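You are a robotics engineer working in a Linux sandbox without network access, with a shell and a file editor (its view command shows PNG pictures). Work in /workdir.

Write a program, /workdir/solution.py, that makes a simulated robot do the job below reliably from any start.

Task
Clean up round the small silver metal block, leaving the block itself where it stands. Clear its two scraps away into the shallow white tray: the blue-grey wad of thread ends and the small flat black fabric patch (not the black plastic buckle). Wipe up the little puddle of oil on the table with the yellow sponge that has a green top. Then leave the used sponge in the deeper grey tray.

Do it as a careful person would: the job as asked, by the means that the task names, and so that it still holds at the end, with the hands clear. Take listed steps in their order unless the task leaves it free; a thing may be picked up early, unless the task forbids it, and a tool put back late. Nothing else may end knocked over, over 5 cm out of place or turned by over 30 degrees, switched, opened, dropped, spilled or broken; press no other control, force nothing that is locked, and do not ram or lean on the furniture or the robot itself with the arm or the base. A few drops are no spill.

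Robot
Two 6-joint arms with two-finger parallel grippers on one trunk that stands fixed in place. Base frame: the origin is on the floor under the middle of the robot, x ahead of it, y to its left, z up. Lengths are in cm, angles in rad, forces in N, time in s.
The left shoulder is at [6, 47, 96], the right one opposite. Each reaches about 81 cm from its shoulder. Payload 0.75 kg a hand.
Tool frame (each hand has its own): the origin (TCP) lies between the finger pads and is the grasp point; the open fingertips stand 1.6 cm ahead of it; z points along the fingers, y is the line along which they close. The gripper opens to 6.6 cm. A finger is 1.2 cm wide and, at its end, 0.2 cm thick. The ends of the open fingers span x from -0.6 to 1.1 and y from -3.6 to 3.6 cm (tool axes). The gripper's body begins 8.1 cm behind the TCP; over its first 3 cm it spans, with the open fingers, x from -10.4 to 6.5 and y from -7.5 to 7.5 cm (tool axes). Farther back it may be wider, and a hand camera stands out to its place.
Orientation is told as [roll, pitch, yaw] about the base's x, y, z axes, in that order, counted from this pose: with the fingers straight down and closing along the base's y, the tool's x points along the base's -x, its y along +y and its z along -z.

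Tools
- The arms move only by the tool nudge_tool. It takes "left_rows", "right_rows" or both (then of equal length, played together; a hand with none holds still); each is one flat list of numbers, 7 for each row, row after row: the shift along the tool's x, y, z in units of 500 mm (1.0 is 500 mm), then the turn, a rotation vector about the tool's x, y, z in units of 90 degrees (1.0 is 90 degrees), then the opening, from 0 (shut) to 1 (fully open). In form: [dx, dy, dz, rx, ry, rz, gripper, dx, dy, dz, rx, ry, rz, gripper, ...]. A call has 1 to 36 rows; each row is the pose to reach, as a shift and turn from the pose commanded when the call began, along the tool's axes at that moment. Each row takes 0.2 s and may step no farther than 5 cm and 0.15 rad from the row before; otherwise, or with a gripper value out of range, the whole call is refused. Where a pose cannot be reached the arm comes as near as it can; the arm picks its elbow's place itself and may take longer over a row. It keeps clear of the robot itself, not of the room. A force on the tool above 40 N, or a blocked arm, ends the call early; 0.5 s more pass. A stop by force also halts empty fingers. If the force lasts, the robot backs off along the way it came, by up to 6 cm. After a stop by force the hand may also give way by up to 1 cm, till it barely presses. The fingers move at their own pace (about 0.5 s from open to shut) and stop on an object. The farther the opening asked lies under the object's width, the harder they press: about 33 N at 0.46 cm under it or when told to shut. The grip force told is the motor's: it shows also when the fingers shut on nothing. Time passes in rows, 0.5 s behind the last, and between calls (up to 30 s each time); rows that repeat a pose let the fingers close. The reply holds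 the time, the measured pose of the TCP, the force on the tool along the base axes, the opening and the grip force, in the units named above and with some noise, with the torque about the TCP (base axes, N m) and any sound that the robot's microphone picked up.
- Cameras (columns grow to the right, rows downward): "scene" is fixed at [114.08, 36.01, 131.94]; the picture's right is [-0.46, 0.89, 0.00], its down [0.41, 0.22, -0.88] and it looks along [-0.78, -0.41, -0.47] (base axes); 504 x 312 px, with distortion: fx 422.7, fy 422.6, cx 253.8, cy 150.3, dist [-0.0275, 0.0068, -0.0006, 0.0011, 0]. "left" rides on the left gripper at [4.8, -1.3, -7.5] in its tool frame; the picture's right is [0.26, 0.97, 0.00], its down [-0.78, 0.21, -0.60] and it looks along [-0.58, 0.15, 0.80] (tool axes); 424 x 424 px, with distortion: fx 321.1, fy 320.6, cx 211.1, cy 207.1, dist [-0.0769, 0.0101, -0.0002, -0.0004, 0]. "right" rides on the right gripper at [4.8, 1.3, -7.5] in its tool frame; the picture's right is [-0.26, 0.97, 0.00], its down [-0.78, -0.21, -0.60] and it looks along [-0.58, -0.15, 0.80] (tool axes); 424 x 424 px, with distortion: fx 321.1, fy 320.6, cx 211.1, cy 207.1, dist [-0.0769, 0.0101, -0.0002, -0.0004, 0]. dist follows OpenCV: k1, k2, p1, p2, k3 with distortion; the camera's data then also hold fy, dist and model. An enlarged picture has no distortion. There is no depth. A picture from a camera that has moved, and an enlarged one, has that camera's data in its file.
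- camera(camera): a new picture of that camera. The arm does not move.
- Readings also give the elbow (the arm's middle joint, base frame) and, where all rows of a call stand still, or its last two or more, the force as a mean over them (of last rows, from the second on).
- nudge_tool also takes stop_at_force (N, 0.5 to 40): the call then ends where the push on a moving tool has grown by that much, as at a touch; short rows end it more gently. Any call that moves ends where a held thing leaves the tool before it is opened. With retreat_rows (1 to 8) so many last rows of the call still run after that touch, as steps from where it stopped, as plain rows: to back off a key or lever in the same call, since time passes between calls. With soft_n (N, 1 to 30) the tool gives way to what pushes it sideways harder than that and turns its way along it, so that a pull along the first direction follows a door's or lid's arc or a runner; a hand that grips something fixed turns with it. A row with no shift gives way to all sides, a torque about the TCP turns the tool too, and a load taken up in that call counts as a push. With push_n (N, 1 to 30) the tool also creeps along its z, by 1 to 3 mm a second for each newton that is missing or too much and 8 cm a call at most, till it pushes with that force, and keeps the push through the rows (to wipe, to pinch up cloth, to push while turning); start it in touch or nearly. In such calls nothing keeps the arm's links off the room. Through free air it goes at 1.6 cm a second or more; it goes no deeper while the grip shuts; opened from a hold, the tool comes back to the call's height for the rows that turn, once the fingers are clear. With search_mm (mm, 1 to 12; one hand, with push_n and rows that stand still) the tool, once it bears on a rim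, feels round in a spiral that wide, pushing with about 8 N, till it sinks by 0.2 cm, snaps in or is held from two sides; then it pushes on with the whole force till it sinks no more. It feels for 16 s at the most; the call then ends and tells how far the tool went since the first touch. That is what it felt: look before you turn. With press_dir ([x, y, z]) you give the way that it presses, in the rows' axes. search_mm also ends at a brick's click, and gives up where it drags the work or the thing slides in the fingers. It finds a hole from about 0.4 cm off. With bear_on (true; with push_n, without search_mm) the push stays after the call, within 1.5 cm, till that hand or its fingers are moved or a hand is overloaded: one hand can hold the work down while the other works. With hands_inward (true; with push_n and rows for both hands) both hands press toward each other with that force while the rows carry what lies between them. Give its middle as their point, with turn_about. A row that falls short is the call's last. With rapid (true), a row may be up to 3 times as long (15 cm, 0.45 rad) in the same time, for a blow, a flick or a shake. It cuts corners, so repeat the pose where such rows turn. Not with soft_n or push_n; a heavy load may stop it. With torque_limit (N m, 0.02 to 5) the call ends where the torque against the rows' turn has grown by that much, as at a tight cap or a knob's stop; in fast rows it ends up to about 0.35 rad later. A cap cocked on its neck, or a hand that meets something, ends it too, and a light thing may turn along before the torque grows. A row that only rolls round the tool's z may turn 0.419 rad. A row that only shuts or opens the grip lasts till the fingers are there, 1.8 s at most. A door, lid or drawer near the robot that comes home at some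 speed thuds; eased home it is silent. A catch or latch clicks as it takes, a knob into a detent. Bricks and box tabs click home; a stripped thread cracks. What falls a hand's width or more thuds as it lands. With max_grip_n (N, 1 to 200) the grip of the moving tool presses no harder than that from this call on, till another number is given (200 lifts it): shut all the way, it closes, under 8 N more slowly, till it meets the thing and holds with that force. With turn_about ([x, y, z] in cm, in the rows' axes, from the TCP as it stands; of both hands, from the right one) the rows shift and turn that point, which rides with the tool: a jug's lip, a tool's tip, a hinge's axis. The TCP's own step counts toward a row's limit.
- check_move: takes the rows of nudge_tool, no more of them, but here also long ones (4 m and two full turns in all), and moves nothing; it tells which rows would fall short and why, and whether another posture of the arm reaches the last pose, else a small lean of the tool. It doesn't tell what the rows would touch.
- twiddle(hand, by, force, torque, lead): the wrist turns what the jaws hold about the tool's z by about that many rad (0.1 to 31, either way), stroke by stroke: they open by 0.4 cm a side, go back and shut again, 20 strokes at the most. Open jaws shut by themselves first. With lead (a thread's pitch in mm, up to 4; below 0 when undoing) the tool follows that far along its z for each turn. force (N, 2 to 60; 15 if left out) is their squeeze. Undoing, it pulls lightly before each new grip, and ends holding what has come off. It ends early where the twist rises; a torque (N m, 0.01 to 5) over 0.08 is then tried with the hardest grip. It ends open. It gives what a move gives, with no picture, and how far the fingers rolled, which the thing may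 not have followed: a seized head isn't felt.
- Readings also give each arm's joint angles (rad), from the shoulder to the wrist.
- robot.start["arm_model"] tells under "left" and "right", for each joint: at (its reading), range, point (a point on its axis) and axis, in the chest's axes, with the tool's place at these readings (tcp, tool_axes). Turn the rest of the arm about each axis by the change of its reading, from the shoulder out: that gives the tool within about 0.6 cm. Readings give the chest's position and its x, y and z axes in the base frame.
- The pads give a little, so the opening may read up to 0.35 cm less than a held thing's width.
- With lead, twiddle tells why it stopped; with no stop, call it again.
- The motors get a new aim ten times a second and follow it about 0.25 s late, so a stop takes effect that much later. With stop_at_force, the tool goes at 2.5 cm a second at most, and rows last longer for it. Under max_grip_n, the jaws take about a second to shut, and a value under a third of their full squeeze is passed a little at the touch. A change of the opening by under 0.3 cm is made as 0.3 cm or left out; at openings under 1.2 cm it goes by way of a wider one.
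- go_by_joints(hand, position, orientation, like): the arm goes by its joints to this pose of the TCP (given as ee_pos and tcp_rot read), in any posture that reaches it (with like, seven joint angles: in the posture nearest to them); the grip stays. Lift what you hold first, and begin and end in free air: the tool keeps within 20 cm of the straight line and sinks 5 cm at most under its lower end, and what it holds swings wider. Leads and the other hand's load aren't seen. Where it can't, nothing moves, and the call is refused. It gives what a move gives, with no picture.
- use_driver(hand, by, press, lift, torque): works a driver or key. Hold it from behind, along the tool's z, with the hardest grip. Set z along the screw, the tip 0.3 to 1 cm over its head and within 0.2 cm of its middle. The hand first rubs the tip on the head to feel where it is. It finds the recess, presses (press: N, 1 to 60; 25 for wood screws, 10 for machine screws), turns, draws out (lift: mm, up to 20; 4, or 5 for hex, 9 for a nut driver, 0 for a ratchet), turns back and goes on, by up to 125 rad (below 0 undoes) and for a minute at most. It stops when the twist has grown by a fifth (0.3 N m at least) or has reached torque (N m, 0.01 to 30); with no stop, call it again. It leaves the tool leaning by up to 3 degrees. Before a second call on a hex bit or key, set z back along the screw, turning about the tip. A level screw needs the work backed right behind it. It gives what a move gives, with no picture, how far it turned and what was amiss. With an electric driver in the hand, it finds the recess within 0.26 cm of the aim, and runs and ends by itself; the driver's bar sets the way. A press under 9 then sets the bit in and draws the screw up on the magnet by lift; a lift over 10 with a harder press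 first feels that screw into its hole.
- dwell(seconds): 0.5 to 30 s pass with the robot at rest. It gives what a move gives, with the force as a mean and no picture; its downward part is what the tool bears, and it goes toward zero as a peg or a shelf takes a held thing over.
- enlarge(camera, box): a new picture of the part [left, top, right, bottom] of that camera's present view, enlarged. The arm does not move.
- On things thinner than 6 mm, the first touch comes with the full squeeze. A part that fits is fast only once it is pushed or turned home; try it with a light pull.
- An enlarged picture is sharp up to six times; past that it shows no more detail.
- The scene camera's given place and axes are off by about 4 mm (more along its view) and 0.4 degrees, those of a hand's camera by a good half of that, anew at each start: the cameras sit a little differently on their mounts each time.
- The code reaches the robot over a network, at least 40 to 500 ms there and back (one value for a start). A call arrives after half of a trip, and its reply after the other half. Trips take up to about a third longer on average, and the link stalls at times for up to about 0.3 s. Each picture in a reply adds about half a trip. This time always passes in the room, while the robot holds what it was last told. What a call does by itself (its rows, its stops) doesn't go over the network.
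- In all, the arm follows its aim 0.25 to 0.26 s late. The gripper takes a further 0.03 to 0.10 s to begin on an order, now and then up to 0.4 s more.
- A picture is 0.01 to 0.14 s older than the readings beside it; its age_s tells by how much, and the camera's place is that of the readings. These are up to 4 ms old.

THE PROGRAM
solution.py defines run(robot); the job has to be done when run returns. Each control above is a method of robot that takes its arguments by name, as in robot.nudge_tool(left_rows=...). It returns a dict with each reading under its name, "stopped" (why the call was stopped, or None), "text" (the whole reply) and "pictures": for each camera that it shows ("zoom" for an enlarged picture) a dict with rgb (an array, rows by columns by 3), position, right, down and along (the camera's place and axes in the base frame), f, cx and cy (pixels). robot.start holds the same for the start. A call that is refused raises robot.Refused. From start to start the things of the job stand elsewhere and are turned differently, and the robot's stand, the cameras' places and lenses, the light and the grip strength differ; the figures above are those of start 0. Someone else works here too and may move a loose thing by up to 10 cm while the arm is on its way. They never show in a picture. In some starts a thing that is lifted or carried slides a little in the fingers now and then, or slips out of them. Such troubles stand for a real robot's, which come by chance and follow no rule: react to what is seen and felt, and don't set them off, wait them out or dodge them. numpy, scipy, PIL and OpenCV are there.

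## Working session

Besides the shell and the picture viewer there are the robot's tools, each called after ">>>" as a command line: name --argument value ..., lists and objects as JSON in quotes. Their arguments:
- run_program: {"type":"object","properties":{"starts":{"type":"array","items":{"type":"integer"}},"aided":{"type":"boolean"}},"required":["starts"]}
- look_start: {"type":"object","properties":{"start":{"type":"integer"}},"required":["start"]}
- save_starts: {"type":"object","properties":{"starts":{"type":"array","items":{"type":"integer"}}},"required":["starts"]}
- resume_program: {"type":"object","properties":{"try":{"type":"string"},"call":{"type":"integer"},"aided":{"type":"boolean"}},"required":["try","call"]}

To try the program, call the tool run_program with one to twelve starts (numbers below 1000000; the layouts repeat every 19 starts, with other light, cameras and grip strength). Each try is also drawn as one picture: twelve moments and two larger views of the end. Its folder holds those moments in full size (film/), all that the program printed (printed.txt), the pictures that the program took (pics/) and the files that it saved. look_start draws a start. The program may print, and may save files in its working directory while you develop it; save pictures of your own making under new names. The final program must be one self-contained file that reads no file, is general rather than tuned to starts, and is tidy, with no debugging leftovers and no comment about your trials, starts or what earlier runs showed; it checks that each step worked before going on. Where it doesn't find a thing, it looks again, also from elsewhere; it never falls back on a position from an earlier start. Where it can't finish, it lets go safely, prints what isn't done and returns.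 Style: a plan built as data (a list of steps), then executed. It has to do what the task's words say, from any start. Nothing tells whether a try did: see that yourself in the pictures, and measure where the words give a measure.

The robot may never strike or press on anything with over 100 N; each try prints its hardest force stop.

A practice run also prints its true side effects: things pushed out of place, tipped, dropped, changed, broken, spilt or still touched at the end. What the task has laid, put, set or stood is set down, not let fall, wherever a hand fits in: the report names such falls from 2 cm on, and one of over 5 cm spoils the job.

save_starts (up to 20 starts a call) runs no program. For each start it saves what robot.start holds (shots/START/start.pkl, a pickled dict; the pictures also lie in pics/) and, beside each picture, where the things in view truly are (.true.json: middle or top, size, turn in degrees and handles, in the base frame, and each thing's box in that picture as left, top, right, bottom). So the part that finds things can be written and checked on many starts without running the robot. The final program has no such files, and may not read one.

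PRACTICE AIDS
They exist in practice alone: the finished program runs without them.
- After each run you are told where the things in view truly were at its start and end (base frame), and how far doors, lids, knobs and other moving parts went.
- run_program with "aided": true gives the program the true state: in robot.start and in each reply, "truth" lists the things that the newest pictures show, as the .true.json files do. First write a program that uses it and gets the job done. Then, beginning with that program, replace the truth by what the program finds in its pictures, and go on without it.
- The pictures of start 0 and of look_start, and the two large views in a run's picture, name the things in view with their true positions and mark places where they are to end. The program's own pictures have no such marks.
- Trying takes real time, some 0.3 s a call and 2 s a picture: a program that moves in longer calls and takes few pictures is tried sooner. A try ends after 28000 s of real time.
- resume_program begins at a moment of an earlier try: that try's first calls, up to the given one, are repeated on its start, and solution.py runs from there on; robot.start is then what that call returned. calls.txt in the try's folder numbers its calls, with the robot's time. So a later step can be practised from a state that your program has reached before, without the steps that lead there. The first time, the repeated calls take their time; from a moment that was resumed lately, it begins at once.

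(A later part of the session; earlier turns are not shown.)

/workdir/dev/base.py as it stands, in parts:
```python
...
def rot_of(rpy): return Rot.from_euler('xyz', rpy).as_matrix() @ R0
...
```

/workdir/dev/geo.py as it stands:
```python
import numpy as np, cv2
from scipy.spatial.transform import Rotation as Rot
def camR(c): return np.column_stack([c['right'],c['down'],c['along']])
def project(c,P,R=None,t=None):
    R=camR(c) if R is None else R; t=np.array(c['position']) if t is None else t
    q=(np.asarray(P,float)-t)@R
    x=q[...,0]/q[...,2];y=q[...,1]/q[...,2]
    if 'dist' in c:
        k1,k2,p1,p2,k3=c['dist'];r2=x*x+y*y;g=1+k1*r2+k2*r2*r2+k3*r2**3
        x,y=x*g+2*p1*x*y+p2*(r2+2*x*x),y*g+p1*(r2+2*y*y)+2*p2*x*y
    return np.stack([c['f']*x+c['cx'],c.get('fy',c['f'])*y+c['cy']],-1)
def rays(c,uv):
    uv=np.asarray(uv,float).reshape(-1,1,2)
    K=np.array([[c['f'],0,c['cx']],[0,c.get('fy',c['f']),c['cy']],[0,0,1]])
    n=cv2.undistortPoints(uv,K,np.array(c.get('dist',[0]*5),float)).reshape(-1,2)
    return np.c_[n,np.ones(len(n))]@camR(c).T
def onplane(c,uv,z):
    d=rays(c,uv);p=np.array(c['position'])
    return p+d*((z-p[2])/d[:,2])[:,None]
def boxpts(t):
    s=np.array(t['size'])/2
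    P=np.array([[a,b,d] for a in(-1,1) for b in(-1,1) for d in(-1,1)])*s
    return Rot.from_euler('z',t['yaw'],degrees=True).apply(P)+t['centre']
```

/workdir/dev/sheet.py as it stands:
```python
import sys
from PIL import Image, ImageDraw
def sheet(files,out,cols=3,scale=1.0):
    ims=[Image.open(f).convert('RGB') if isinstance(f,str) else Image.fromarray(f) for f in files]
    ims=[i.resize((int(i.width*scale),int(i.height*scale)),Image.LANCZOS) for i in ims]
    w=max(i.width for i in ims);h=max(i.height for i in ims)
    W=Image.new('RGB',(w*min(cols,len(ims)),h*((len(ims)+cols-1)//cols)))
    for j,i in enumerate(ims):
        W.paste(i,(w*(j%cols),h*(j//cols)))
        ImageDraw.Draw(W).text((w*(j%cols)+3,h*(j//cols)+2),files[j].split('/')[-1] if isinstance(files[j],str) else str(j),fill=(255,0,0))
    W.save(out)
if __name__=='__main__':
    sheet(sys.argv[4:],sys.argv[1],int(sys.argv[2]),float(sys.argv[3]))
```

>>> run_program --starts '[0,7]' --aided true

```text
start 0: the program ran to its end; ended at 67 s after 75 calls; force stops 0; side effects: sponge was laid on the spill, not wiped over it; picture: runs/003_start0/film.png
truly, at the start (base frame, cm): wad of thread ends middle [64.8, -9.0, 83.7], turned 0.0 degrees; drip tray top [56.6, -31.6, 80.3], turned 99.0 degrees; hook patch middle [58.5, -9.0, 82.5], turned 0.0 degrees; sponge middle [44.1, -2.9, 81.6]; empty grey tray top [47.0, 24.8, 80.3], turned -74.0 degrees; empty grey tray middle [47.0, 24.8, 81.7], turned -74.0 degrees; drip tray middle [56.6, -31.6, 80.9], turned 99.0 degrees; silica gel cassette middle [62.0, -9.0, 81.1], turned 0.0 degrees
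truly, at the end (base frame, cm): wad of thread ends middle [64.8, -9.0, 83.7], turned 0.0 degrees; drip tray top [56.6, -31.6, 80.3], turned 99.0 degrees; hook patch middle [58.5, -9.0, 82.5], turned 0.0 degrees; sponge middle [44.1, -2.9, 81.6]; empty grey tray top [47.0, 24.8, 80.3], turned -74.0 degrees; empty grey tray middle [47.0, 24.8, 81.7], turned -74.0 degrees; drip tray middle [56.6, -31.6, 80.9], turned 99.0 degrees; silica gel cassette middle [62.0, -9.0, 81.1], turned 0.0 degrees
ht [61, -9, 89] 0 45 err [-0.1  -0.05  0.03] [ 0.1  0.  -0.1] [-18.0, -16.4, 1.0] []
right [54, -9, 92] 30 35 err [ 0.15  0.03 -1.84] [-1.2  1.  -0. ] [11.1, 10.5, -4.6] []
right [54, -9, 92] 30 35 err [0.13 0.03 0.12] [ 0.1 -0.1 -0. ] [17.0, 14.5, -2.9] []
right [54, -12, 92] -20 35 err [-0.16 -0.18  1.61] [ 0.8 -1.   0.2] [-15.7, -17.4, -2.6] []
right [54, -12, 92] -20 35 err [0.04 0.04 0.1 ] [ 0.1 -0.3 -0. ] [-17.8, -19.7, -3.1] []
right [50, -25, 92] 10 20 err [ 0.03  0.21 -1.18] [-0.6  1.2 -0.3] [16.5, 9.5, 0.1] []
right [50, -25, 92] 10 20 err [-0.03 -0.01 -0.02] [ 0.1  0.3 -0. ] [14.2, 8.7, -2.8] []
right [40, -20, 105] 0 0 err [-0.19 -0.36 -0.14] [-0.5 -0.4  0.4] [-3.0, -3.7, -9.3] []
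right [40, -20, 105] 0 0 err [-0.23  0.04  0.46] [ 0.5 -0.4  0. ] [-9.2, -6.8, -10.7] []
right [30, -30, 108] 0 0 err [0.24 0.26 0.13] [ 0.6 -0.6 -0.1] [10.9, 10.1, 5.8] []
right [30, -30, 108] 0 0 err [-0.02 -0.06  0.07] [ 0.1  0.1 -0.2] [8.6, 6.7, 3.7] []
left [34, 8, 105] 0 0 err [0.04 0.17 0.18] [-0.1 -0.2 -0.1] [-13.5, 20.4, -12.2] []
left [34, 8, 105] 0 0 err [-0.04  0.09  0.14] [-0.  -0.2 -0.1] [-11.5, 17.6, -9.5] []
left [36, 6, 98] -30 0 err [-0.12 -0.27  0.12] [0.1 0.1 0.3] [-6.8, 9.4, -1.0] []
left [36, 6, 98] -30 0 err [ 0.08 -0.21 -0.22] [-0.1 -0.1 -0.1] [7.2, -9.7, 7.1] []
left [38, 6, 94] -50 10 err [-0.04  0.17 -1.55] [ 1.3  1.  -0.2] [14.6, -19.7, 1.5] []
left [38, 6, 94] -50 10 err [-0.03  0.12 -0.11] [ 0.1  0.2 -0.1] [10.0, -13.8, -0.6] []
left [40, 4, 92] -50 30 err [ 0.07 -0.05  0.21] [ 0.  -0.1  0.2] [13.5, -16.5, -1.0] []
left [40, 4, 92] -50 30 err [ 0.07 -0.01  0.06] [-0.1 -0.2  0.2] [13.5, -15.6, -1.1] []
left [42, 2, 90] -50 40 err [-0.04 -0.26  2.22] [-1.8 -1.3 -0.1] [2.8, -3.7, 7.0] []
left [42, 2, 90] -50 40 err [-0.12 -0.05 -0.05] [ 0.1 -0.1 -0.2] [-1.6, 1.1, 4.1] []
left [50, 6, 92] -50 30 err [-0.14  0.28 -0.74] [0.1 0.5 0.3] [-18.6, 14.6, -1.5] []
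left [50, 6, 92] -50 30 err [0.16 0.11 0.05] [ 0.4  0.2 -0. ] [-16.2, 15.5, -2.4] []
left [52, 6, 90] -40 40 err [ 0.28 -0.12  0.27] [-0.2 -0.3  0. ] [6.5, -4.1, 5.4] []
left [52, 6, 90] -40 40 err [ 0.07 -0.09 -0.1 ] [-0.1  0.1  0. ] [3.2, -1.6, 2.8] []
left [42, 24, 98] -20 0 err [ 0.06 -0.1  -1.14] [ 0.5  0.9 -0.3] [15.6, -11.0, 0.8] []
left [42, 24, 98] -20 0 err [-0.17  0.04 -0.18] [0.2 0.5 0. ] [8.2, -5.2, -3.2] []
left [34, 8, 105] 0 0 err [-0.24  0.42  1.24] [-0.5 -1.3  0.2] [-14.2, 20.9, -12.1] []
left [34, 8, 105] 0 0 err [-0.11  0.    0.05] [ 0.3 -0.3 -0.1] [-11.2, 15.0, -7.2] []

start 7: the program ran to its end; ended at 98 s after 75 calls; force stops 0; side effects: sponge was laid on the spill, not wiped over it; picture: runs/003_start7/film.png
truly, at the start (base frame, cm): wad of thread ends middle [64.8, -9.0, 83.7], turned 0.0 degrees; drip tray top [48.3, -28.5, 80.3], turned -118.0 degrees; hook patch middle [58.5, -9.0, 82.5], turned 0.0 degrees; sponge middle [47.4, -5.4, 81.6]; empty grey tray top [48.8, 20.9, 80.3], turned -12.0 degrees; empty grey tray middle [48.8, 20.9, 81.7], turned -12.0 degrees; drip tray middle [48.3, -28.5, 80.9], turned -118.0 degrees; silica gel cassette middle [62.0, -9.0, 81.1], turned 0.0 degrees
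truly, at the end (base frame, cm): wad of thread ends middle [64.8, -9.0, 83.7], turned 0.0 degrees; drip tray top [48.3, -28.5, 80.3], turned -118.0 degrees; hook patch middle [58.5, -9.0, 82.5], turned 0.0 degrees; sponge middle [47.4, -5.4, 81.6]; empty grey tray top [48.8, 20.9, 80.3], turned -12.0 degrees; empty grey tray middle [48.8, 20.9, 81.7], turned -12.0 degrees; drip tray middle [48.3, -28.5, 80.9], turned -118.0 degrees; silica gel cassette middle [62.0, -9.0, 81.1], turned 0.0 degrees
ight [61, -9, 89] 0 45 err [ 0.08  0.18 -0.1 ] [ 0.   0.  -0.2] [-18.3, -17.9, 1.2] []
right [54, -9, 92] 30 35 err [ 0.   -0.12 -1.99] [-1.1  1.1  0.1] [17.0, 16.0, -1.6] []
right [54, -9, 92] 30 35 err [-0.11 -0.22 -0.08] [-0.5  0.3  0.2] [8.0, 6.8, -4.0] []
right [54, -12, 92] -20 35 err [ 0.21 -0.05  2.11] [ 1.6 -1.7 -0. ] [-16.3, -17.6, -3.2] []
right [54, -12, 92] -20 35 err [ 0.09 -0.02  0.17] [ 0.2 -0.1 -0.1] [-9.8, -11.9, -0.3] []
right [50, -25, 92] 10 20 err [ 0.02  0.13 -1.39] [-0.9  1.4 -0.1] [15.5, 8.9, -1.8] []
right [50, -25, 92] 10 20 err [0.01 0.01 0.05] [-0.  -0.1  0.4] [14.7, 9.2, -1.5] []
right [40, -20, 105] 0 0 err [-0.2  -0.23  0.09] [-0.2 -0.4 -0.2] [-2.5, -3.4, -8.9] []
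right [40, -20, 105] 0 0 err [-0.18 -0.08  0.66] [ 0.3 -0.6 -0.1] [-9.8, -8.0, -8.0] []
right [30, -30, 108] 0 0 err [ 0.33  0.21 -0.09] [ 0.5 -0.1 -0.1] [10.2, 8.2, 4.0] []
right [30, -30, 108] 0 0 err [-0.02 -0.11  0.01] [0.1 0.  0.2] [10.9, 8.0, 4.3] []
left [34, 8, 105] 0 0 err [-0.07  0.27  0.23] [-0.5 -0.3 -0. ] [-11.7, 17.3, -9.1] []
left [34, 8, 105] 0 0 err [0.04 0.03 0.01] [-0.2 -0.1 -0. ] [-12.2, 17.2, -9.3] []
left [36, 6, 98] -30 0 err [-0.03 -0.38  0.49] [-0.2 -0.2  0.5] [1.3, -2.3, 5.4] []
left [36, 6, 98] -30 0 err [-0.06 -0.05 -0.32] [ 0.4  0.4 -0.4] [3.9, -5.6, 5.2] []
left [38, 6, 94] -50 10 err [ 0.07  0.08 -1.67] [1.7 1.1 0.4] [13.3, -17.2, 0.7] []
left [38, 6, 94] -50 10 err [ 0.    0.08 -0.09] [-0.1 -0.1 -0.3] [11.2, -14.4, -1.7] []
left [40, 4, 92] -50 30 err [-0.16  0.05  0.1 ] [-0.2  0.1 -0. ] [8.5, -10.3, -3.1] []
left [40, 4, 92] -50 30 err [-0.09  0.15  0.15] [-0.2 -0.  -0.1] [-0.2, -0.3, -4.4] []
left [42, 2, 90] -50 40 err [ 0.17 -0.34  1.93] [-1.1 -1.1 -0.4] [1.8, -2.0, 6.6] []
left [42, 2, 90] -50 40 err [ 0.09 -0.01 -0.14] [-0.3 -0.1  0.5] [1.1, -1.3, 6.1] []
left [50, 6, 92] -50 30 err [-0.16  0.1  -0.27] [ 0.1  0.2 -0.1] [-15.4, 12.2, -1.7] []
left [50, 6, 92] -50 30 err [ 0.   -0.02 -0.01] [ 0.1  0.2 -0.1] [-15.9, 12.6, -1.6] []
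left [52, 6, 90] -40 40 err [0.36 0.07 0.23] [ 0.1 -0.2 -0.1] [2.7, -2.9, 5.4] []
left [52, 6, 90] -40 40 err [ 0.09  0.01 -0.17] [-0.  -0.1  0.1] [5.8, -3.2, 4.4] []
left [42, 24, 98] -20 0 err [-0.28 -0.34 -1.25] [ 0.7  1.6 -0.1] [0.5, -0.3, -7.6] []
left [42, 24, 98] -20 0 err [-0.08  0.07  0.02] [0.  0.  0.4] [3.1, -3.9, -4.0] []
left [34, 8, 105] 0 0 err [-0.2   0.33  1.23] [-0.5 -1.5 -0.2] [-11.6, 17.9, -10.2] []
left [34, 8, 105] 0 0 err [-0.06 -0.01  0.12] [-0.  -0.1 -0.2] [-12.1, 15.7, -7.9] []
```

```bash
cd /workdir; P=runs/003_start0/pics; python3 dev/sheet.py pics/a.png 5 0.75 $(ls $P/*_right.png | tail -n +2|head -13) $(ls $P/*_left.png | tail -n +2 | head -7)
```

```text
(no output)
```

View /workdir/pics/a.png

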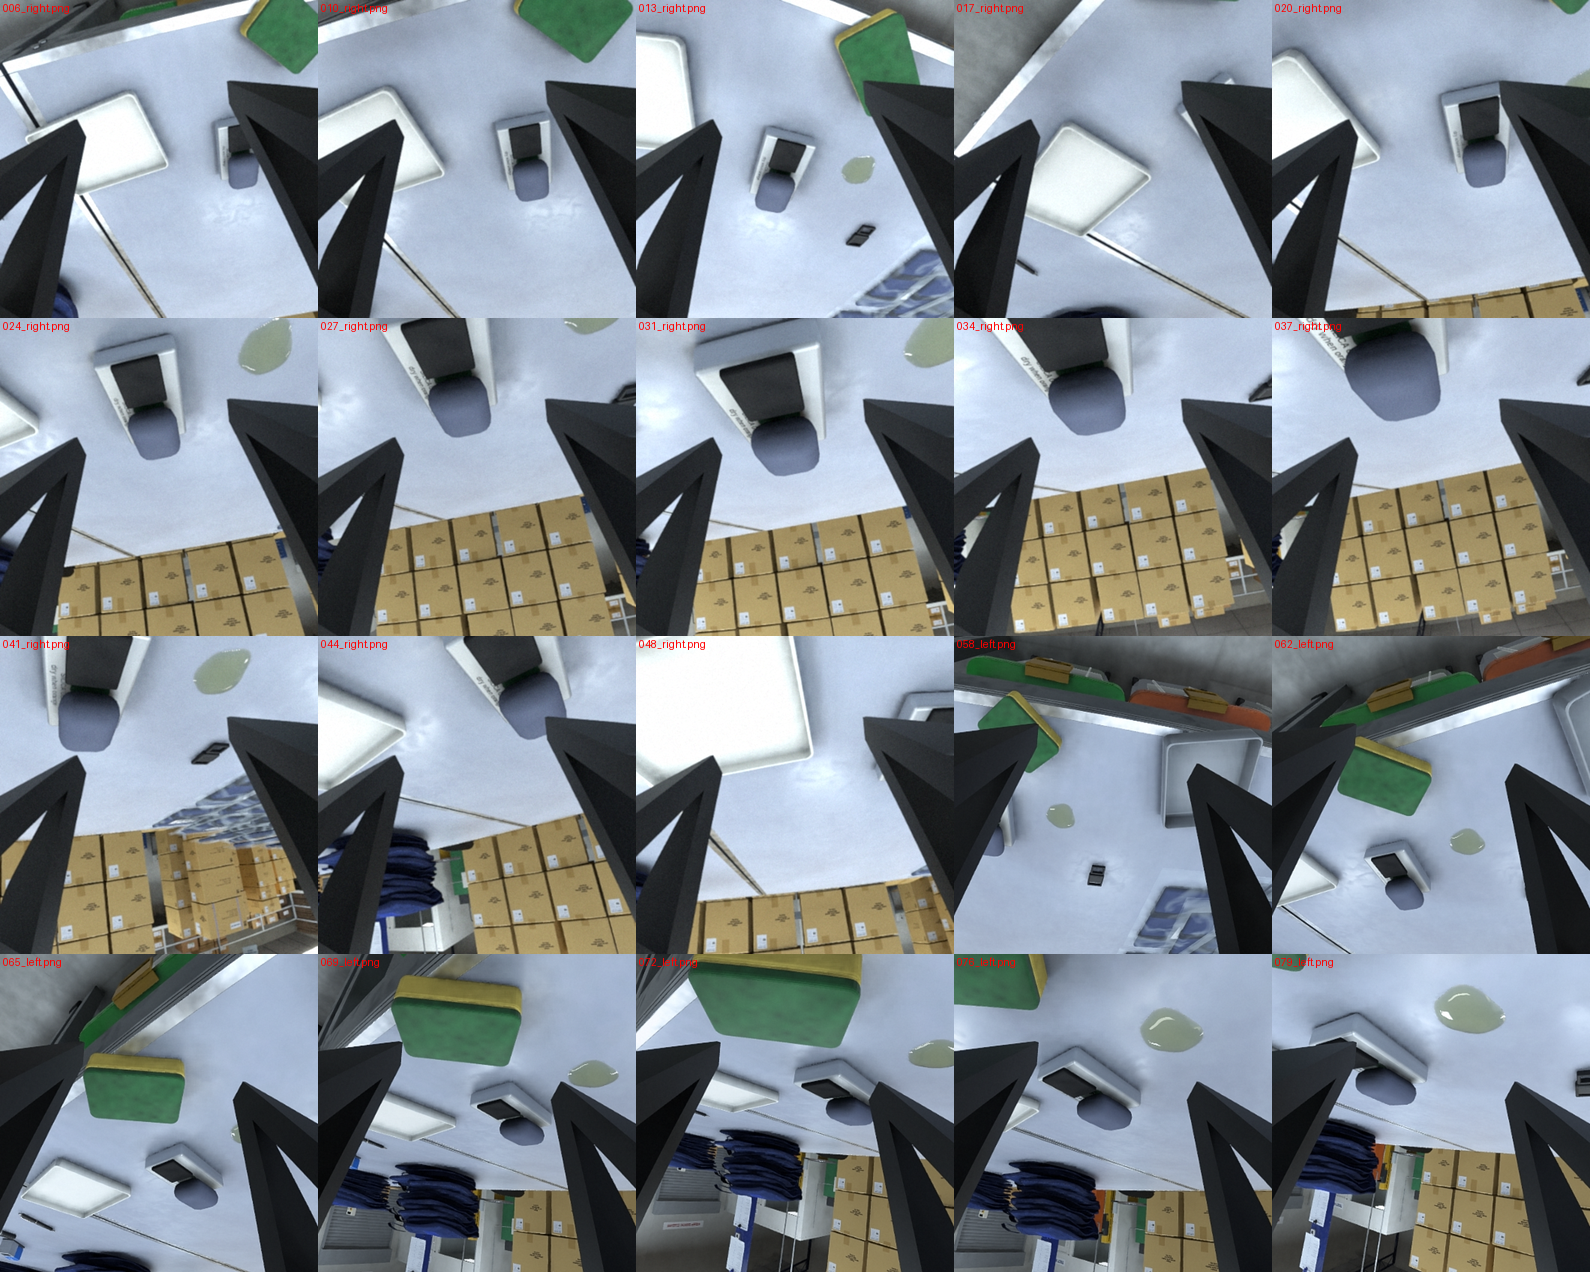

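```bash
cd /workdir; cat > dev/fit0.py <<'EOF'
import sys,pickle
sys.path.insert(0,'/workdir/dev')
from geo import *
from scipy.optimize import least_squares
from scipy.ndimage import map_coordinates
np.set_printoptions(precision=2,suppress=True,linewidth=200)
def ring(L,W,rc,z,n=5):
    P=[]
    for k,(sx,sy) in enumerate([(1,1),(-1,1),(-1,-1),(1,-1)]):
        a=np.linspace(0,np.pi/2,n)+k*np.pi/2
        P.append(np.c_[sx*(L/2-rc)+rc*np.cos(a),sy*(W/2-rc)+rc*np.sin(a),np.full(n,z)])
    return np.vstack(P)
def slab(L,W,z0,z1,rc,b):
    P=[]
    for a in np.linspace(0,np.pi/2,5):
        i=b*(1-np.cos(a));h=b*(1-np.sin(a))
        P+=[ring(L-2*i,W-2*i,max(rc-i,.01),z0+h),ring(L-2*i,W-2*i,max(rc-i,.01),z1-h)]
    return np.vstack(P)
def superell(a,b,c,e1,e2):
    u,v=np.meshgrid(np.linspace(-np.pi/2,np.pi/2,21),np.linspace(0,2*np.pi,41))
    f=lambda x,e:np.sign(x)*np.abs(x)**e
    return np.c_[(a*f(np.cos(u),e1)*f(np.cos(v),e2)).ravel(),(b*f(np.cos(u),e1)*f(np.sin(v),e2)).ravel(),(c+c*f(np.sin(u),e1)).ravel()]
SH={'block':slab(12,7,0,2.2,.4,.3),'patch':slab(5,4,0,.6,.2,.15),'wad':slab(7,5,0,3,1.35,1.35),
 'sponge':slab(9,6,0,3.2,.7,.3),'green':slab(9,6,2.5,3.2,.7,.3),'white':slab(19,15,0,1.8,1.0,.2),'grey':slab(13,16,0,3.5,1.0,.2)}
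NM={'silica gel cassette':'block','hook patch':'patch','wad of thread ends':'wad','sponge':'sponge','drip tray':'white','empty grey tray':'grey'}
def truth(ts):
    T={}
    for t in ts:
        if t['name'] in NM and 'centre' in t:
            n=NM[t['name']]
            if n=='sponge':
                c=np.array(t['corners'])[:,:2];e=[c[k]-c[0] for k in(1,3)];e=max(e,key=np.linalg.norm)
                T[n]=T['green']=np.r_[t['centre'][:2],t['top_z']-3.2,np.arctan2(e[1],e[0])]
            else: T[n]=np.r_[t['centre'][:2],t['foot_top_z'][0],np.radians(t['yaw'])]
    return T
def place(S,p): return Rot.from_euler('z',p[3]).apply(S)+p[:3]
def fingers(c):
    g=c['rgb'].max(2)
    m=(cv2.GaussianBlur(g,(0,0),1.5)<62).astype(np.uint8)
    return m
def outline(c,R,t,P,step=4):
    if ((P-t)@R[:,2]).min()<1.5: return None
    uv=project({k:v for k,v in c.items() if k!='dist'},P,R,t)
    idx=cv2.convexHull(uv.astype(np.float32),returnPoints=False)[:,0]
    u=uv[np.r_[idx,idx[0]]];Q=P[np.r_[idx,idx[0]]]
    s=np.r_[0,np.cumsum(np.linalg.norm(np.diff(u,axis=0),axis=1))]
    k=np.linspace(0,s[-1],int(min(200,max(12,s[-1]/step))),endpoint=False)
    X=np.c_[tuple(np.interp(k,s,Q[:,j]) for j in range(3))]
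    v=project(c,X,R,t);T=np.roll(v,-1,0)-np.roll(v,1,0);N=np.c_[T[:,1],-T[:,0]];N/=np.linalg.norm(N,axis=1)[:,None]+1e-9
    if np.sum((v-v.mean(0))*N)<0:N=-N
    return X,v,N
def feat(rgb,n):
    f=rgb.astype(np.float32)
    r,g,b=f[...,0],f[...,1],f[...,2]
    if n=='sponge':return (g-b)*1.5-0.3*b
    if n=='green':return (g-r)*1.5-0.3*r
    if n in('patch','wad'):return -g
    if n=='white':return r
    return g
def search(F,v,N,k,signed=True):
    o=np.arange(-k-1,k+1.01,.5)
    p=v[:,None]+o[None,:,None]*N[:,None]
    s=map_coordinates(F,[p[...,1],p[...,0]],order=1,mode='nearest')
    g=s[:,:-4]-s[:,4:];o=o[2:-2]
    if not signed:g=np.abs(g)
    j=np.argmax(g*np.exp(-.5*(o/k)**2),1).clip(1,len(o)-2);i=np.arange(len(v))
    a,b,c=g[i,j-1],g[i,j],g[i,j+1]
    d=np.clip(.5*(a-c)/np.minimum(a-2*b+c,-1e-6),-1,1)
    return o[j]+d*.5,b
def fitcam(c,T,x0=None,names=('patch','wad','sponge','green','white','grey','block'),hand=True,ks=(12,8,5,3,3,2,2),wt=1.0):
    H,W=c['rgb'].shape[:2];rgb=cv2.GaussianBlur(c['rgb'].astype(np.float32),(0,0),.7)
    F={n:feat(rgb,n) for n in T};x=np.zeros(6) if x0 is None else x0.copy()
    pose=lambda x:(Rot.from_rotvec(x[:3]).as_matrix()@camR(c),c['position']+x[3:])
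    occ=np.zeros((H,W),np.uint8)
    if hand:
        right=hand=='right'
        for poly in ([(108,158),(118,182),(68,424),(0,424),(0,220)],[(303,106),(424,115),(424,385),(304,137)]):
            cv2.fillPoly(occ,[np.array([(u if right else 422-u,v) for u,v in poly])],1)
        occ=cv2.dilate(occ,np.ones((15,15),np.uint8))
    for k in ks:
        R,t=pose(x);O={n:outline(c,R,t,place(SH[n],T[n])) for n in T};O={n:o for n,o in O.items() if o}
        Xs,Vs,Ns,lab=[],[],[],[]
        for n in names:
            if n not in O:continue
            X,v,N=O[n];ok=(v[:,0]>3)&(v[:,0]<W-4)&(v[:,1]>3)&(v[:,1]<H-4)
            vi=np.clip(v.round().astype(int),0,[W-1,H-1]);ok&=occ[vi[:,1],vi[:,0]]==0
            for m in O:
                if m==n or {m,n}=={'green','sponge'} or (m=='block' and n in('patch','wad')):continue
                if m=='wad' or (n=='block' and m=='patch') or np.linalg.norm(T[m][:3]-t)<np.linalg.norm(T[n][:3]-t):
                    ok&=np.array([cv2.pointPolygonTest(O[m][1].astype(np.float32),tuple(map(float,q)),True)<-3 for q in v])
            if ok.sum()<3:continue
            d,s=search(F[n],v[ok],N[ok],k,n not in('block','grey','white'));g=s>10
            Xs.append(X[ok][g]);Vs.append((v[ok]+d[:,None]*N[ok])[g]);Ns.append(N[ok][g]);lab+=[n]*g.sum()
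        if not Xs:return x,None
        X,V,N=map(np.vstack,(Xs,Vs,Ns));lab=np.array(lab)
        w=np.where(np.isin(lab,['block','grey','white']),.4,1)
        res=lambda x:np.r_[w*np.sum((project(c,X,*pose(x))-V)*N,1),x[:3]*3*wt,x[3:]*.5*wt]
        s=least_squares(res,x,loss='cauchy',f_scale=max(.5,k/4));x=s.x
    r=np.sum((project(c,X,*pose(x))-V)*N,1)
    return x,dict(X=X,V=V,N=N,lab=lab,r=r,O=O)
def draw(c,info,sc=2):
    im=cv2.resize(c['rgb'],None,fx=sc,fy=sc,interpolation=cv2.INTER_CUBIC)
    if info:
        for n,o in info['O'].items():
            for p in o[1]: cv2.circle(im,tuple(np.clip((p+.5)*sc-.5,-9999,9999).round().astype(int).tolist()),1,(255,0,0),-1)
    return im
EOF
cat > dev/t2.py <<'EOF'
from fit0 import *
from sheet import sheet
ims=[]
for run in ['002_start0','003_start7']:
    L=pickle.load(open(f'runs/{run}/log.pkl','rb'));T=truth(L[0][2]['truth'])
    for n,kw,o in L[1:4]:
        if n!='enlarge':continue
        c=o['pictures']['zoom'];x,info=fitcam(c,T,hand=False)
        print(np.degrees(x[:3]),x[3:],{m:(np.median(info['r'][info['lab']==m]).round(2),info['r'][info['lab']==m].std().round(2)) for m in set(info['lab'])})
        ims.append(draw(c,info))
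sheet(ims[:4],'pics/a.png',2,.9)
EOF
PYTHONPATH=dev python3 dev/t2.py | sed 's/np.float64//g;s/np.str_//g'
```

```text
Traceback (most recent call last):
  File "/workdir/dev/t2.py", line 1, in <module>
    from fit0 import *
  File "/workdir/dev/fit0.py", line 3, in <module>
    from geo import *
  File "/workdir/dev/geo.py", line 1, in <module>
    import numpy as np, cv2
ModuleNotFoundError: No module named 'cv2'
```

View /workdir/pics/a.png

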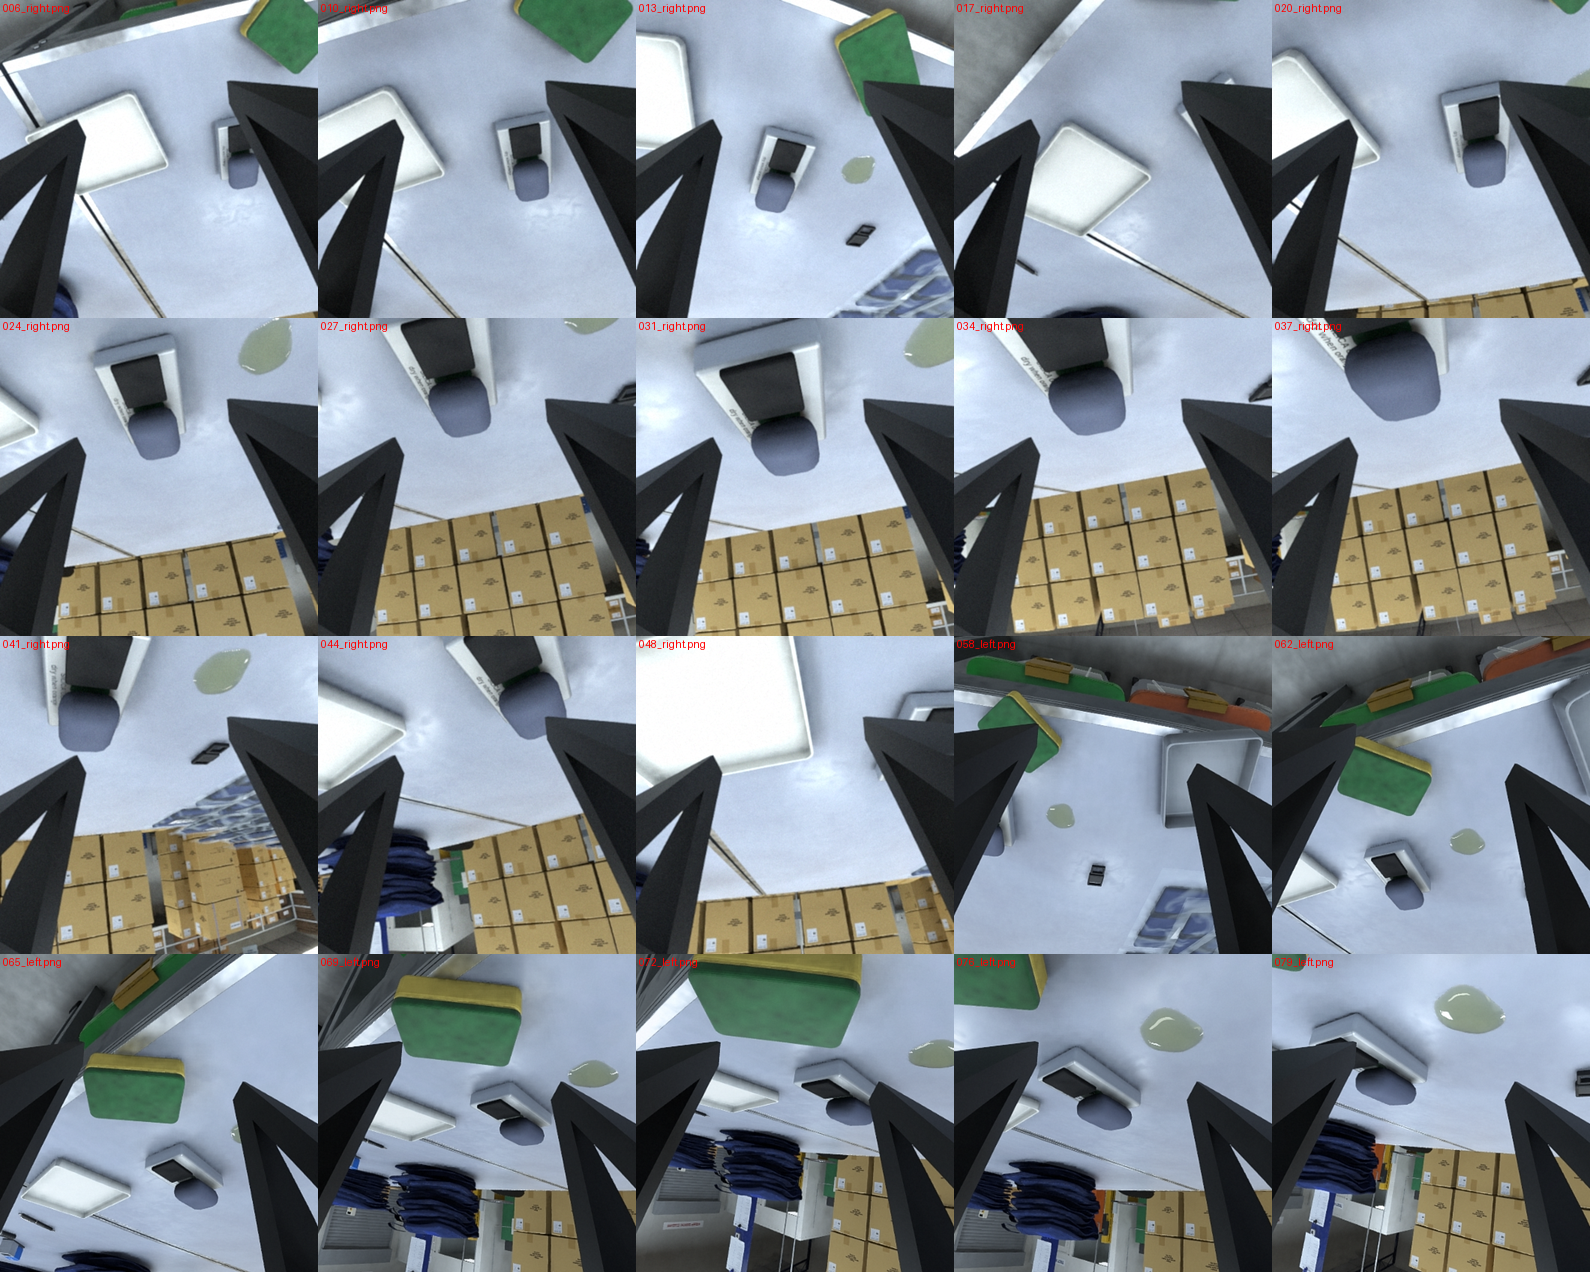

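```bash
cd /workdir; python3 dev/t2.py | sed 's/np.float64//g;s/np.str_//g'
```

```text
[ 0.45  0.38 -0.69] [-0.58 -1.63 -0.46] {('sponge'): ((-0.43), (0.89)), ('green'): ((-1.45), (0.69)), ('patch'): ((0.35), (1.0)), ('block'): ((-0.08), (0.97)), ('white'): ((-0.16), (0.78)), ('wad'): ((-0.04), (1.1))}
[ 0.79 -0.25 -0.11] [-1.02 -1.18  0.15] {('sponge'): ((-0.63), (0.68)), ('green'): ((-1.0), (0.53)), ('patch'): ((0.43), (0.21)), ('grey'): ((-0.23), (0.75)), ('white'): ((1.01), (0.88)), ('block'): ((0.52), (1.16)), ('wad'): ((-0.21), (0.81))}
[ 1.1  -0.61 -0.72] [-0.29 -1.65  1.27] {('sponge'): ((-0.99), (0.76)), ('green'): ((-1.34), (0.82)), ('patch'): ((0.14), (0.28)), ('grey'): ((0.33), (1.06)), ('white'): ((1.25), (1.01)), ('block'): ((0.2), (1.05)), ('wad'): ((-0.52), (0.78))}
[ 0.91 -0.62 -0.8 ] [-0.84 -1.82  0.83] {('sponge'): ((-0.94), (0.76)), ('green'): ((-0.91), (0.75)), ('patch'): ((0.02), (0.43)), ('grey'): ((0.16), (0.84)), ('white'): ((-0.52), (1.18)), ('block'): ((0.62), (0.79)), ('wad'): ((-0.16), (0.91))}
```

View /workdir/pics/a.png

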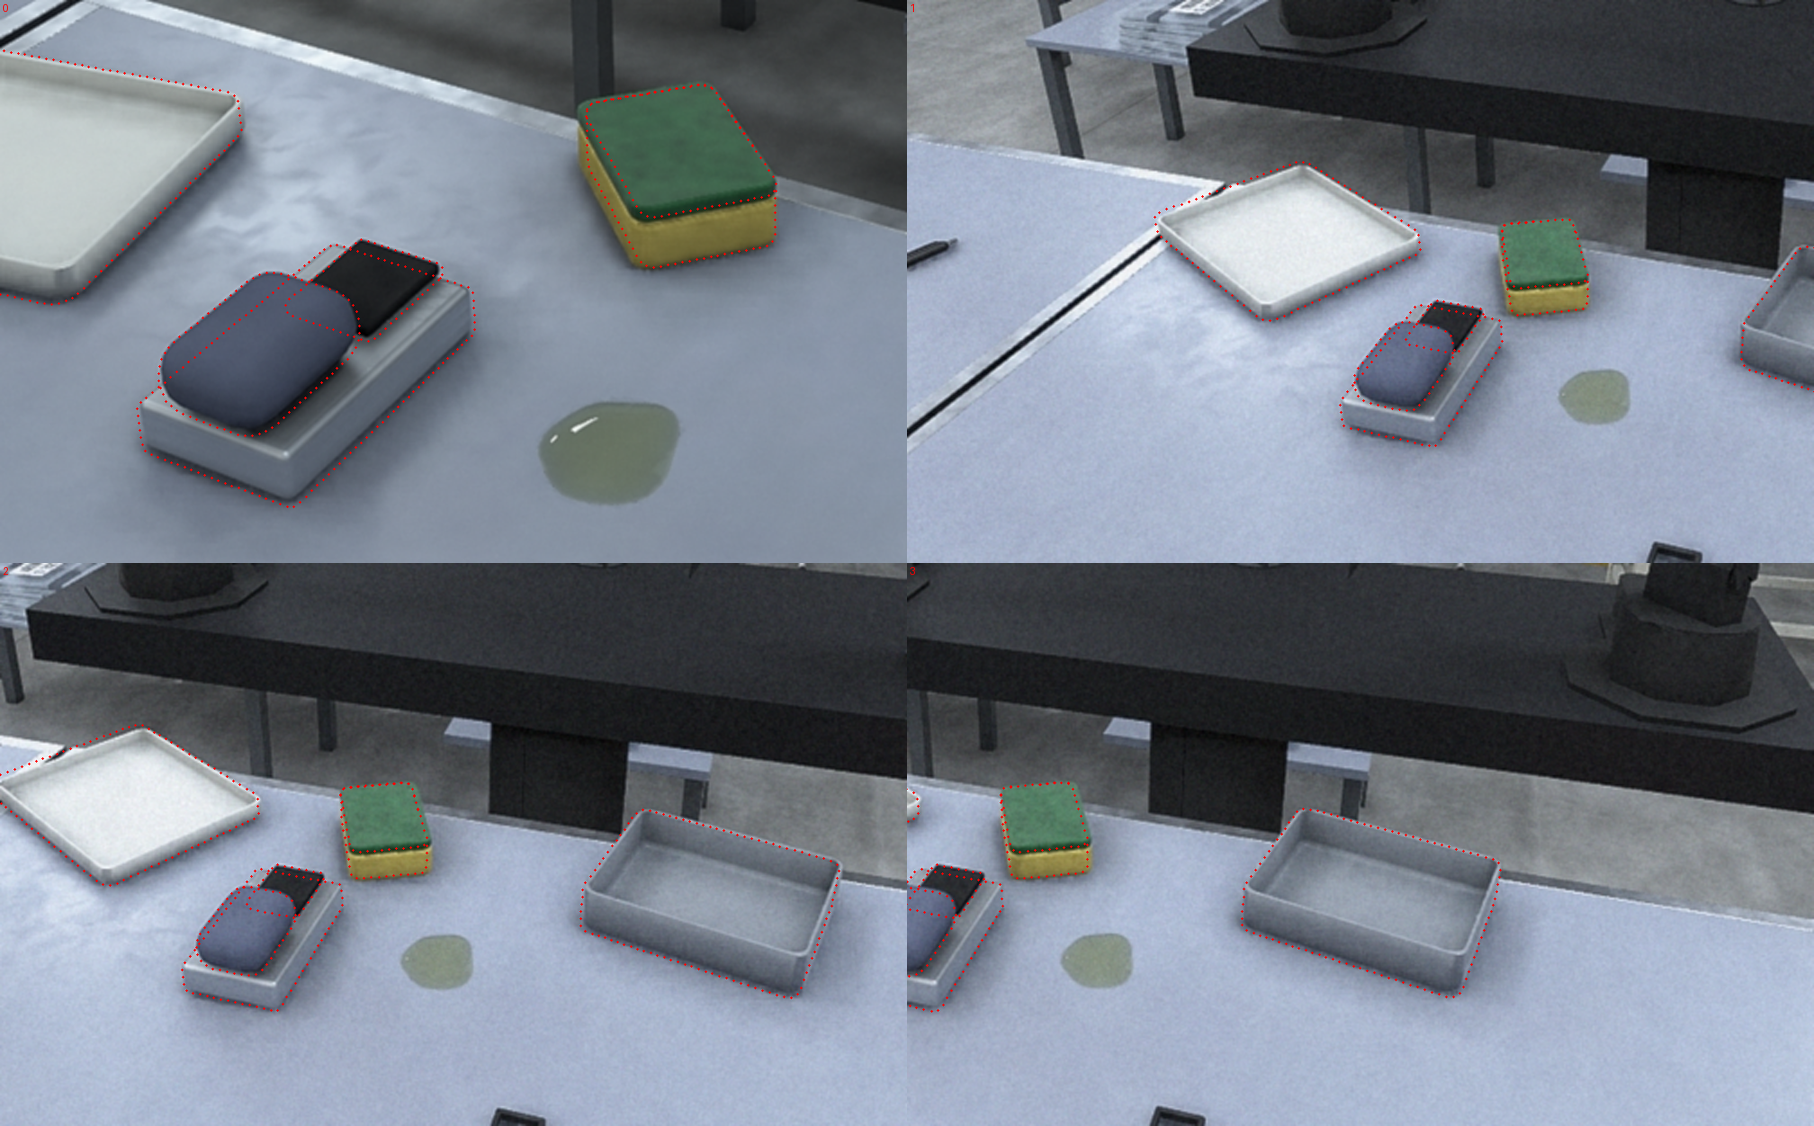

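```bash
cd /workdir; cat > dev/t3.py <<'EOF'
from fit0 import *
from sheet import sheet
from base import rot_of
SH['green']=slab(9,6,2.35,3.2,.7,.3)
def coarse(c,T,h):
    # gradient correlation of the outlines over image shifts and turns
    rgb=cv2.GaussianBlur(c['rgb'].astype(np.float32),(0,0),3);best=[]
    for roll in (-6,-3,0,3,6):
        R=Rot.from_rotvec(np.array(c['along'])*np.radians(roll)).as_matrix()@camR(c)
        o=np.arange(-60,61,2);S=np.zeros((len(o),len(o)))
        for n in ('patch','wad','sponge','green'):
            ol=outline(c,R,c['position'],place(SH[n],T[n]))
            if not ol: continue
            F=feat(rgb,n);gy,gx=np.gradient(F);X,v,N=ol
            for p,nn in zip(v[::2],N[::2]):
                if abs(p).max()>600:continue
                u=(p[0]+o).round().astype(int);w=(p[1]+o).round().astype(int)
                ok=((w>=0)&(w<424))[:,None]&((u>=0)&(u<424))[None]
                ix=np.ix_(w.clip(0,423),u.clip(0,423))
                S+=ok*np.clip(-(gx[ix]*nn[0]+gy[ix]*nn[1]),-5,5)
        j,i=np.unravel_index(S.argmax(),S.shape)
        R2=R@Rot.from_rotvec([o[j]/c['f'],-o[i]/c['f'],0]).as_matrix()
        best.append((S.max(),np.r_[Rot.from_matrix(R2@camR(c).T).as_rotvec(),0,0,0]))
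    return max(best,key=lambda b:b[0])[1]
out={}
for run in sys.argv[1:]:
    ims=[];out[run]=[]
    L=pickle.load(open(f'runs/{run}/log.pkl','rb'));T=truth(L[0][2]['truth']);last=L[0][2]
    for n,kw,o in L[1:]:
        if 'left_ee_pos' in o:last=o
        if n!='camera' or kw['camera']=='scene':continue
        h=kw['camera'];c=o['pictures'][h];x,info=fitcam(c,T,coarse(c,T,h),hand=h,ks=(20,16,12,8,5,3,3,2,2))
        if info is None: continue
        p=np.array(last[h+'_ee_pos']);R=rot_of(last[h+'_tcp_rot']);dR=Rot.from_rotvec(x[:3])
        dp=c['position']+x[3:]+dR.apply(p-c['position'])-p
        print(h[0],p.round(0),'rot',np.degrees(x[:3]).round(1),'tool',np.degrees(R.T@x[:3]).round(1),'tcp',dp,len(info['r']),np.median(abs(info['r'])).round(2),np.array(last[h+'_joint angles'])[[4,5,6]].round(1))
        out[run].append((h,last[h+'_joint angles'],p,R,x[:3],dp,len(info['r']),np.median(abs(info['r'])),last[h+'_wrist_force'],last[h+'_ft_torque']))
        ims.append(draw(c,info,1))
    sheet(ims[:24],f'pics/{run}.png',6,.7)
    pickle.dump((out[run],L[0][2]['arm_model']),open(f'dev/err_{run}.pkl','wb'))
EOF
python3 dev/t3.py 003_start0 003_start7
```

```text
r [ 40. -20. 105.] rot [-0.8 -6.5  0. ] tool [ 0.8 -6.5 -0.1] tcp [-1.63  2.58 -0.95] 253 0.58 [0.  1.6 0.7]
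r [ 44. -14. 100.] rot [ 1.  -6.6  1.2] tool [-1.1 -6.6 -1.2] tcp [-1.37  1.4  -0.77] 325 0.51 [-0.   1.6  0.7]
r [ 44. -14. 100.] rot [ 0.5 -6.6  0.7] tool [ 2.9 -5.9 -0.7] tcp [-1.4   1.79 -0.84] 302 0.53 [0.  1.6 0.2]
r [ 44. -14. 100.] rot [ 1.4 -8.7  1.3] tool [-5.6 -6.8 -1.2] tcp [-2.    1.52 -0.79] 103 0.38 [0.  1.6 1.2]
r [ 48. -14.  94.] rot [ 5.4 -5.9  3.1] tool [-5.9 -5.8 -2.1] tcp [-1.28 -0.03 -0.31] 179 0.72 [-0.1  1.3  0.7]
r [52. -9. 94.] rot [ 7.3 -3.   4. ] tool [-8.2 -3.  -0.6] tcp [-0.93 -0.35  1.  ] 177 0.48 [-0.3  1.2  0.9]
r [55. -9. 92.] rot [ 0.1 -2.1  3.5] tool [-2.1 -2.1 -2.9] tcp [-1.21  1.41  1.07] 176 0.37 [-0.5  1.   1. ]
r [56. -9. 88.] rot [ 0.4 -2.4  3.7] tool [-2.4 -2.4 -2.8] tcp [-1.22  1.34  0.94] 227 0.35 [-0.5  0.9  1. ]
r [58. -9. 89.] rot [-0.9 -2.   4. ] tool [-2.2 -2.1 -3.4] tcp [-1.56  1.62  0.85] 172 0.35 [-0.8  0.8  1.2]
r [61. -9. 89.] rot [-0.   2.3  2.5] tool [-1.7  2.3 -1.8] tcp [-0.5   1.58  1.31] 146 0.64 [-0.7  0.8  1.1]
r [54. -9. 92.] rot [-0.2 -3.4  2.5] tool [ 0.1 -2.8 -3.2] tcp [-1.35  1.05  1.37] 156 0.49 [-0.2  0.7  0.3]
r [ 54. -12.  92.] rot [ 7.4 -2.7  4.9] tool [-9.3  0.   0.5] tcp [-0.84 -0.02  0.41] 145 0.41 [-0.6  1.2  1.3]
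r [ 50. -25.  92.] rot [ 7.2 27.3  5.3] tool [-12.9  25.7  -0.9] tcp [ 6.75 -1.66  7.75] 87 0.34 [-0.1  0.8  0.4]
r [ 40. -20. 105.] rot [-0.8 -6.5  0. ] tool [ 0.8 -6.5 -0.1] tcp [-1.66  2.55 -0.93] 256 0.51 [0.  1.6 0.7]
r [ 30. -30. 108.] rot [ 3.4 -8.   0.8] tool [-3.4 -8.  -0.8] tcp [-3.13  0.15 -1.4 ] 113 0.56 [0.  1.6 0.6]
l [ 34.   8. 105.] rot [-1.5 -1.9 -1.6] tool [ 1.5 -1.9  1.6] tcp [-0.43 -0.68 -2.45] 151 0.66 [-0.   1.7  0.9]
l [36.  6. 98.] rot [-0.2 -2.5 -3.7] tool [-1.1 -2.2  3.7] tcp [-0.06 -0.85 -1.96] 280 0.53 [-0.   1.6  0.4]
l [38.  6. 94.] rot [ 1.5 -2.2 -3. ] tool [-2.1 -0.3  3.4] tcp [-0.09 -1.16 -1.11] 327 0.59 [-0.   1.2  0. ]
l [40.  4. 92.] rot [ 1.8 -2.9 -2.7] tool [-1.5 -0.5  4. ] tcp [ 0.2  -1.   -0.93] 357 0.63 [-0.   0.6  0.1]
l [42.  2. 90.] rot [ 1.3 -2.2 -3.1] tool [ 0.1 -0.4  4. ] tcp [ 0.54 -0.79 -0.69] 371 0.62 [-0.1  0.4  0.1]
l [50.  6. 92.] rot [ 1.4 -2.  -2.8] tool [-0.7 -0.3  3.6] tcp [-0.6  -0.13 -0.  ] 240 0.38 [ 0.1  0.8 -0.2]
l [52.  6. 90.] rot [ 1.5 -2.  -2.3] tool [-0.4 -0.6  3.3] tcp [-0.38 -0.11 -0.19] 113 0.55 [-0.1  0.4  0.1]
l [42. 24. 98.] rot [-18.9   7.6 -11.7] tool [20.3  0.6 11.9] tcp [-0.71 -0.48 -6.96] 41 0.23 [0.  1.4 0.2]
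l [ 34.   8. 105.] rot [-2.8 -0.  -2.2] tool [ 2.8 -0.   2.1] tcp [ 0.17 -0.01 -2.13] 147 0.62 [-0.   1.7  0.9]
r [ 40. -20. 105.] rot [-5.5 -1.7 -0. ] tool [ 5.5 -1.7  0. ] tcp [-0.84  2.06 -0.84] 240 0.56 [0.  1.6 0.7]
r [ 44. -14. 100.] rot [-2.2 -3.1  1.3] tool [ 2.2 -3.1 -1.3] tcp [-0.77  0.29 -1.46] 340 0.83 [0.  1.6 0.7]
r [ 44. -14. 100.] rot [-3.7 -2.1  0.7] tool [ 4.2 -0.  -0.7] tcp [-0.7   0.99 -1.16] 318 0.7 [0.  1.6 0.2]
r [ 44. -14. 100.] rot [-3.2 -0.4  1.5] tool [ 2.6 -2.  -1.5] tcp [-0.36  0.43 -0.63] 246 0.61 [0.  1.6 1.2]
r [ 48. -14.  94.] rot [ 0.2 -0.9  2. ] tool [-0.6 -0.9 -2. ] tcp [-0.64 -0.68 -0.5 ] 215 0.4 [-0.1  1.3  0.7]
r [52. -9. 94.] rot [-1.4  0.4  2. ] tool [ 0.5  0.4 -2.4] tcp [ 0.03 -0.57  0.  ] 212 0.35 [-0.3  1.2  0.9]
r [55. -9. 92.] rot [-3.2  0.2  1.3] tool [ 1.8  0.2 -2.9] tcp [-0.02 -0.29  0.03] 179 0.37 [-0.5  1.   1. ]
r [56. -9. 88.] rot [-2.7  0.2  1.6] tool [ 1.3  0.1 -2.9] tcp [ 0.11 -0.4  -0.05] 215 0.29 [-0.5  0.9  1. ]
r [58. -9. 89.] rot [-3.6 -0.4  1. ] tool [ 1.8 -0.4 -3.3] tcp [ 0.15 -0.36 -0.01] 171 0.33 [-0.8  0.8  1.2]
r [61. -9. 89.] rot [-3.8  0.1  1.7] tool [ 1.5  0.1 -3.8] tcp [ 0.18 -0.33 -0.02] 131 0.44 [-0.7  0.8  1.1]
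r [54. -9. 92.] rot [-1.6  0.4  2.3] tool [-0.4  1.2 -2.6] tcp [ 0.08 -0.4  -0.18] 186 0.29 [-0.2  0.7  0.3]
r [ 54. -12.  92.] rot [-1.7 -0.5  0.8] tool [ 0.7 -1.1 -1.4] tcp [ 0.2  -0.55  0.11] 153 0.71 [-0.6  1.2  1.3]
r [ 50. -25.  92.] rot [10.2 34.   1.8] tool [-15.8  31.7   3.9] tcp [ 6.04 -3.69  4.67] 69 0.52 [-0.1  0.8  0.4]
r [ 40. -20. 106.] rot [-5.5 -2.1  0.3] tool [ 5.5 -2.1 -0.3] tcp [-0.92  2.16 -1.07] 247 0.51 [-0.   1.6  0.7]
r [ 30. -30. 108.] rot [17.8  4.5  6.1] tool [-17.8   4.5  -6.1] tcp [ 9.57 -8.92  6.53] 44 0.96 [0.  1.6 0.6]
l [ 34.   8. 105.] rot [-0.7  1.8 -1.9] tool [0.7 1.8 1.9] tcp [-0.57 -0.05  0.33] 64 0.37 [0.  1.7 0.9]
l [36.  6. 98.] rot [ 0.1 -0.5  0.7] tool [-0.4 -0.4 -0.8] tcp [-0.26 -0.6  -1.36] 249 0.53 [0.  1.6 0.4]
l [38.  6. 94.] rot [-0.2 -0.1  1.3] tool [-0.2 -0.2 -1.3] tcp [-0.12 -0.51 -1.04] 331 0.58 [-0.   1.2  0. ]
l [40.  4. 92.] rot [0.9 0.  1.8] tool [-1.4  0.7 -1.3] tcp [ 0.16 -0.4  -0.76] 275 0.5 [-0.   0.6  0. ]
l [42.  2. 90.] rot [0.5 0.1 1.9] tool [-1.4  0.5 -1.3] tcp [ 0.43 -0.11 -0.72] 306 0.46 [-0.1  0.3  0.1]
l [50.  6. 92.] rot [ 1.9 -0.2  1.8] tool [-2.   1.4 -0.8] tcp [-0.6  -0.31  0.09] 229 0.62 [ 0.1  0.8 -0.2]
l [52.  6. 90.] rot [0.4 0.3 1.8] tool [-1.2  0.5 -1.3] tcp [-0.57  0.47 -0.24] 149 0.47 [-0.1  0.4  0.1]
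l [42. 24. 98.] rot [ -5.8  -1.5 -13.3] tool [ 5.  -3.4 13.3] tcp [ 0.82 -2.21 -0.22] 80 0.21 [0.  1.4 0.2]
l [ 34.   8. 105.] rot [ 0.7  1.7 -0.6] tool [-0.7  1.7  0.6] tcp [-0.42 -0.96  0.07] 65 0.25 [-0.   1.7  0.9]
```

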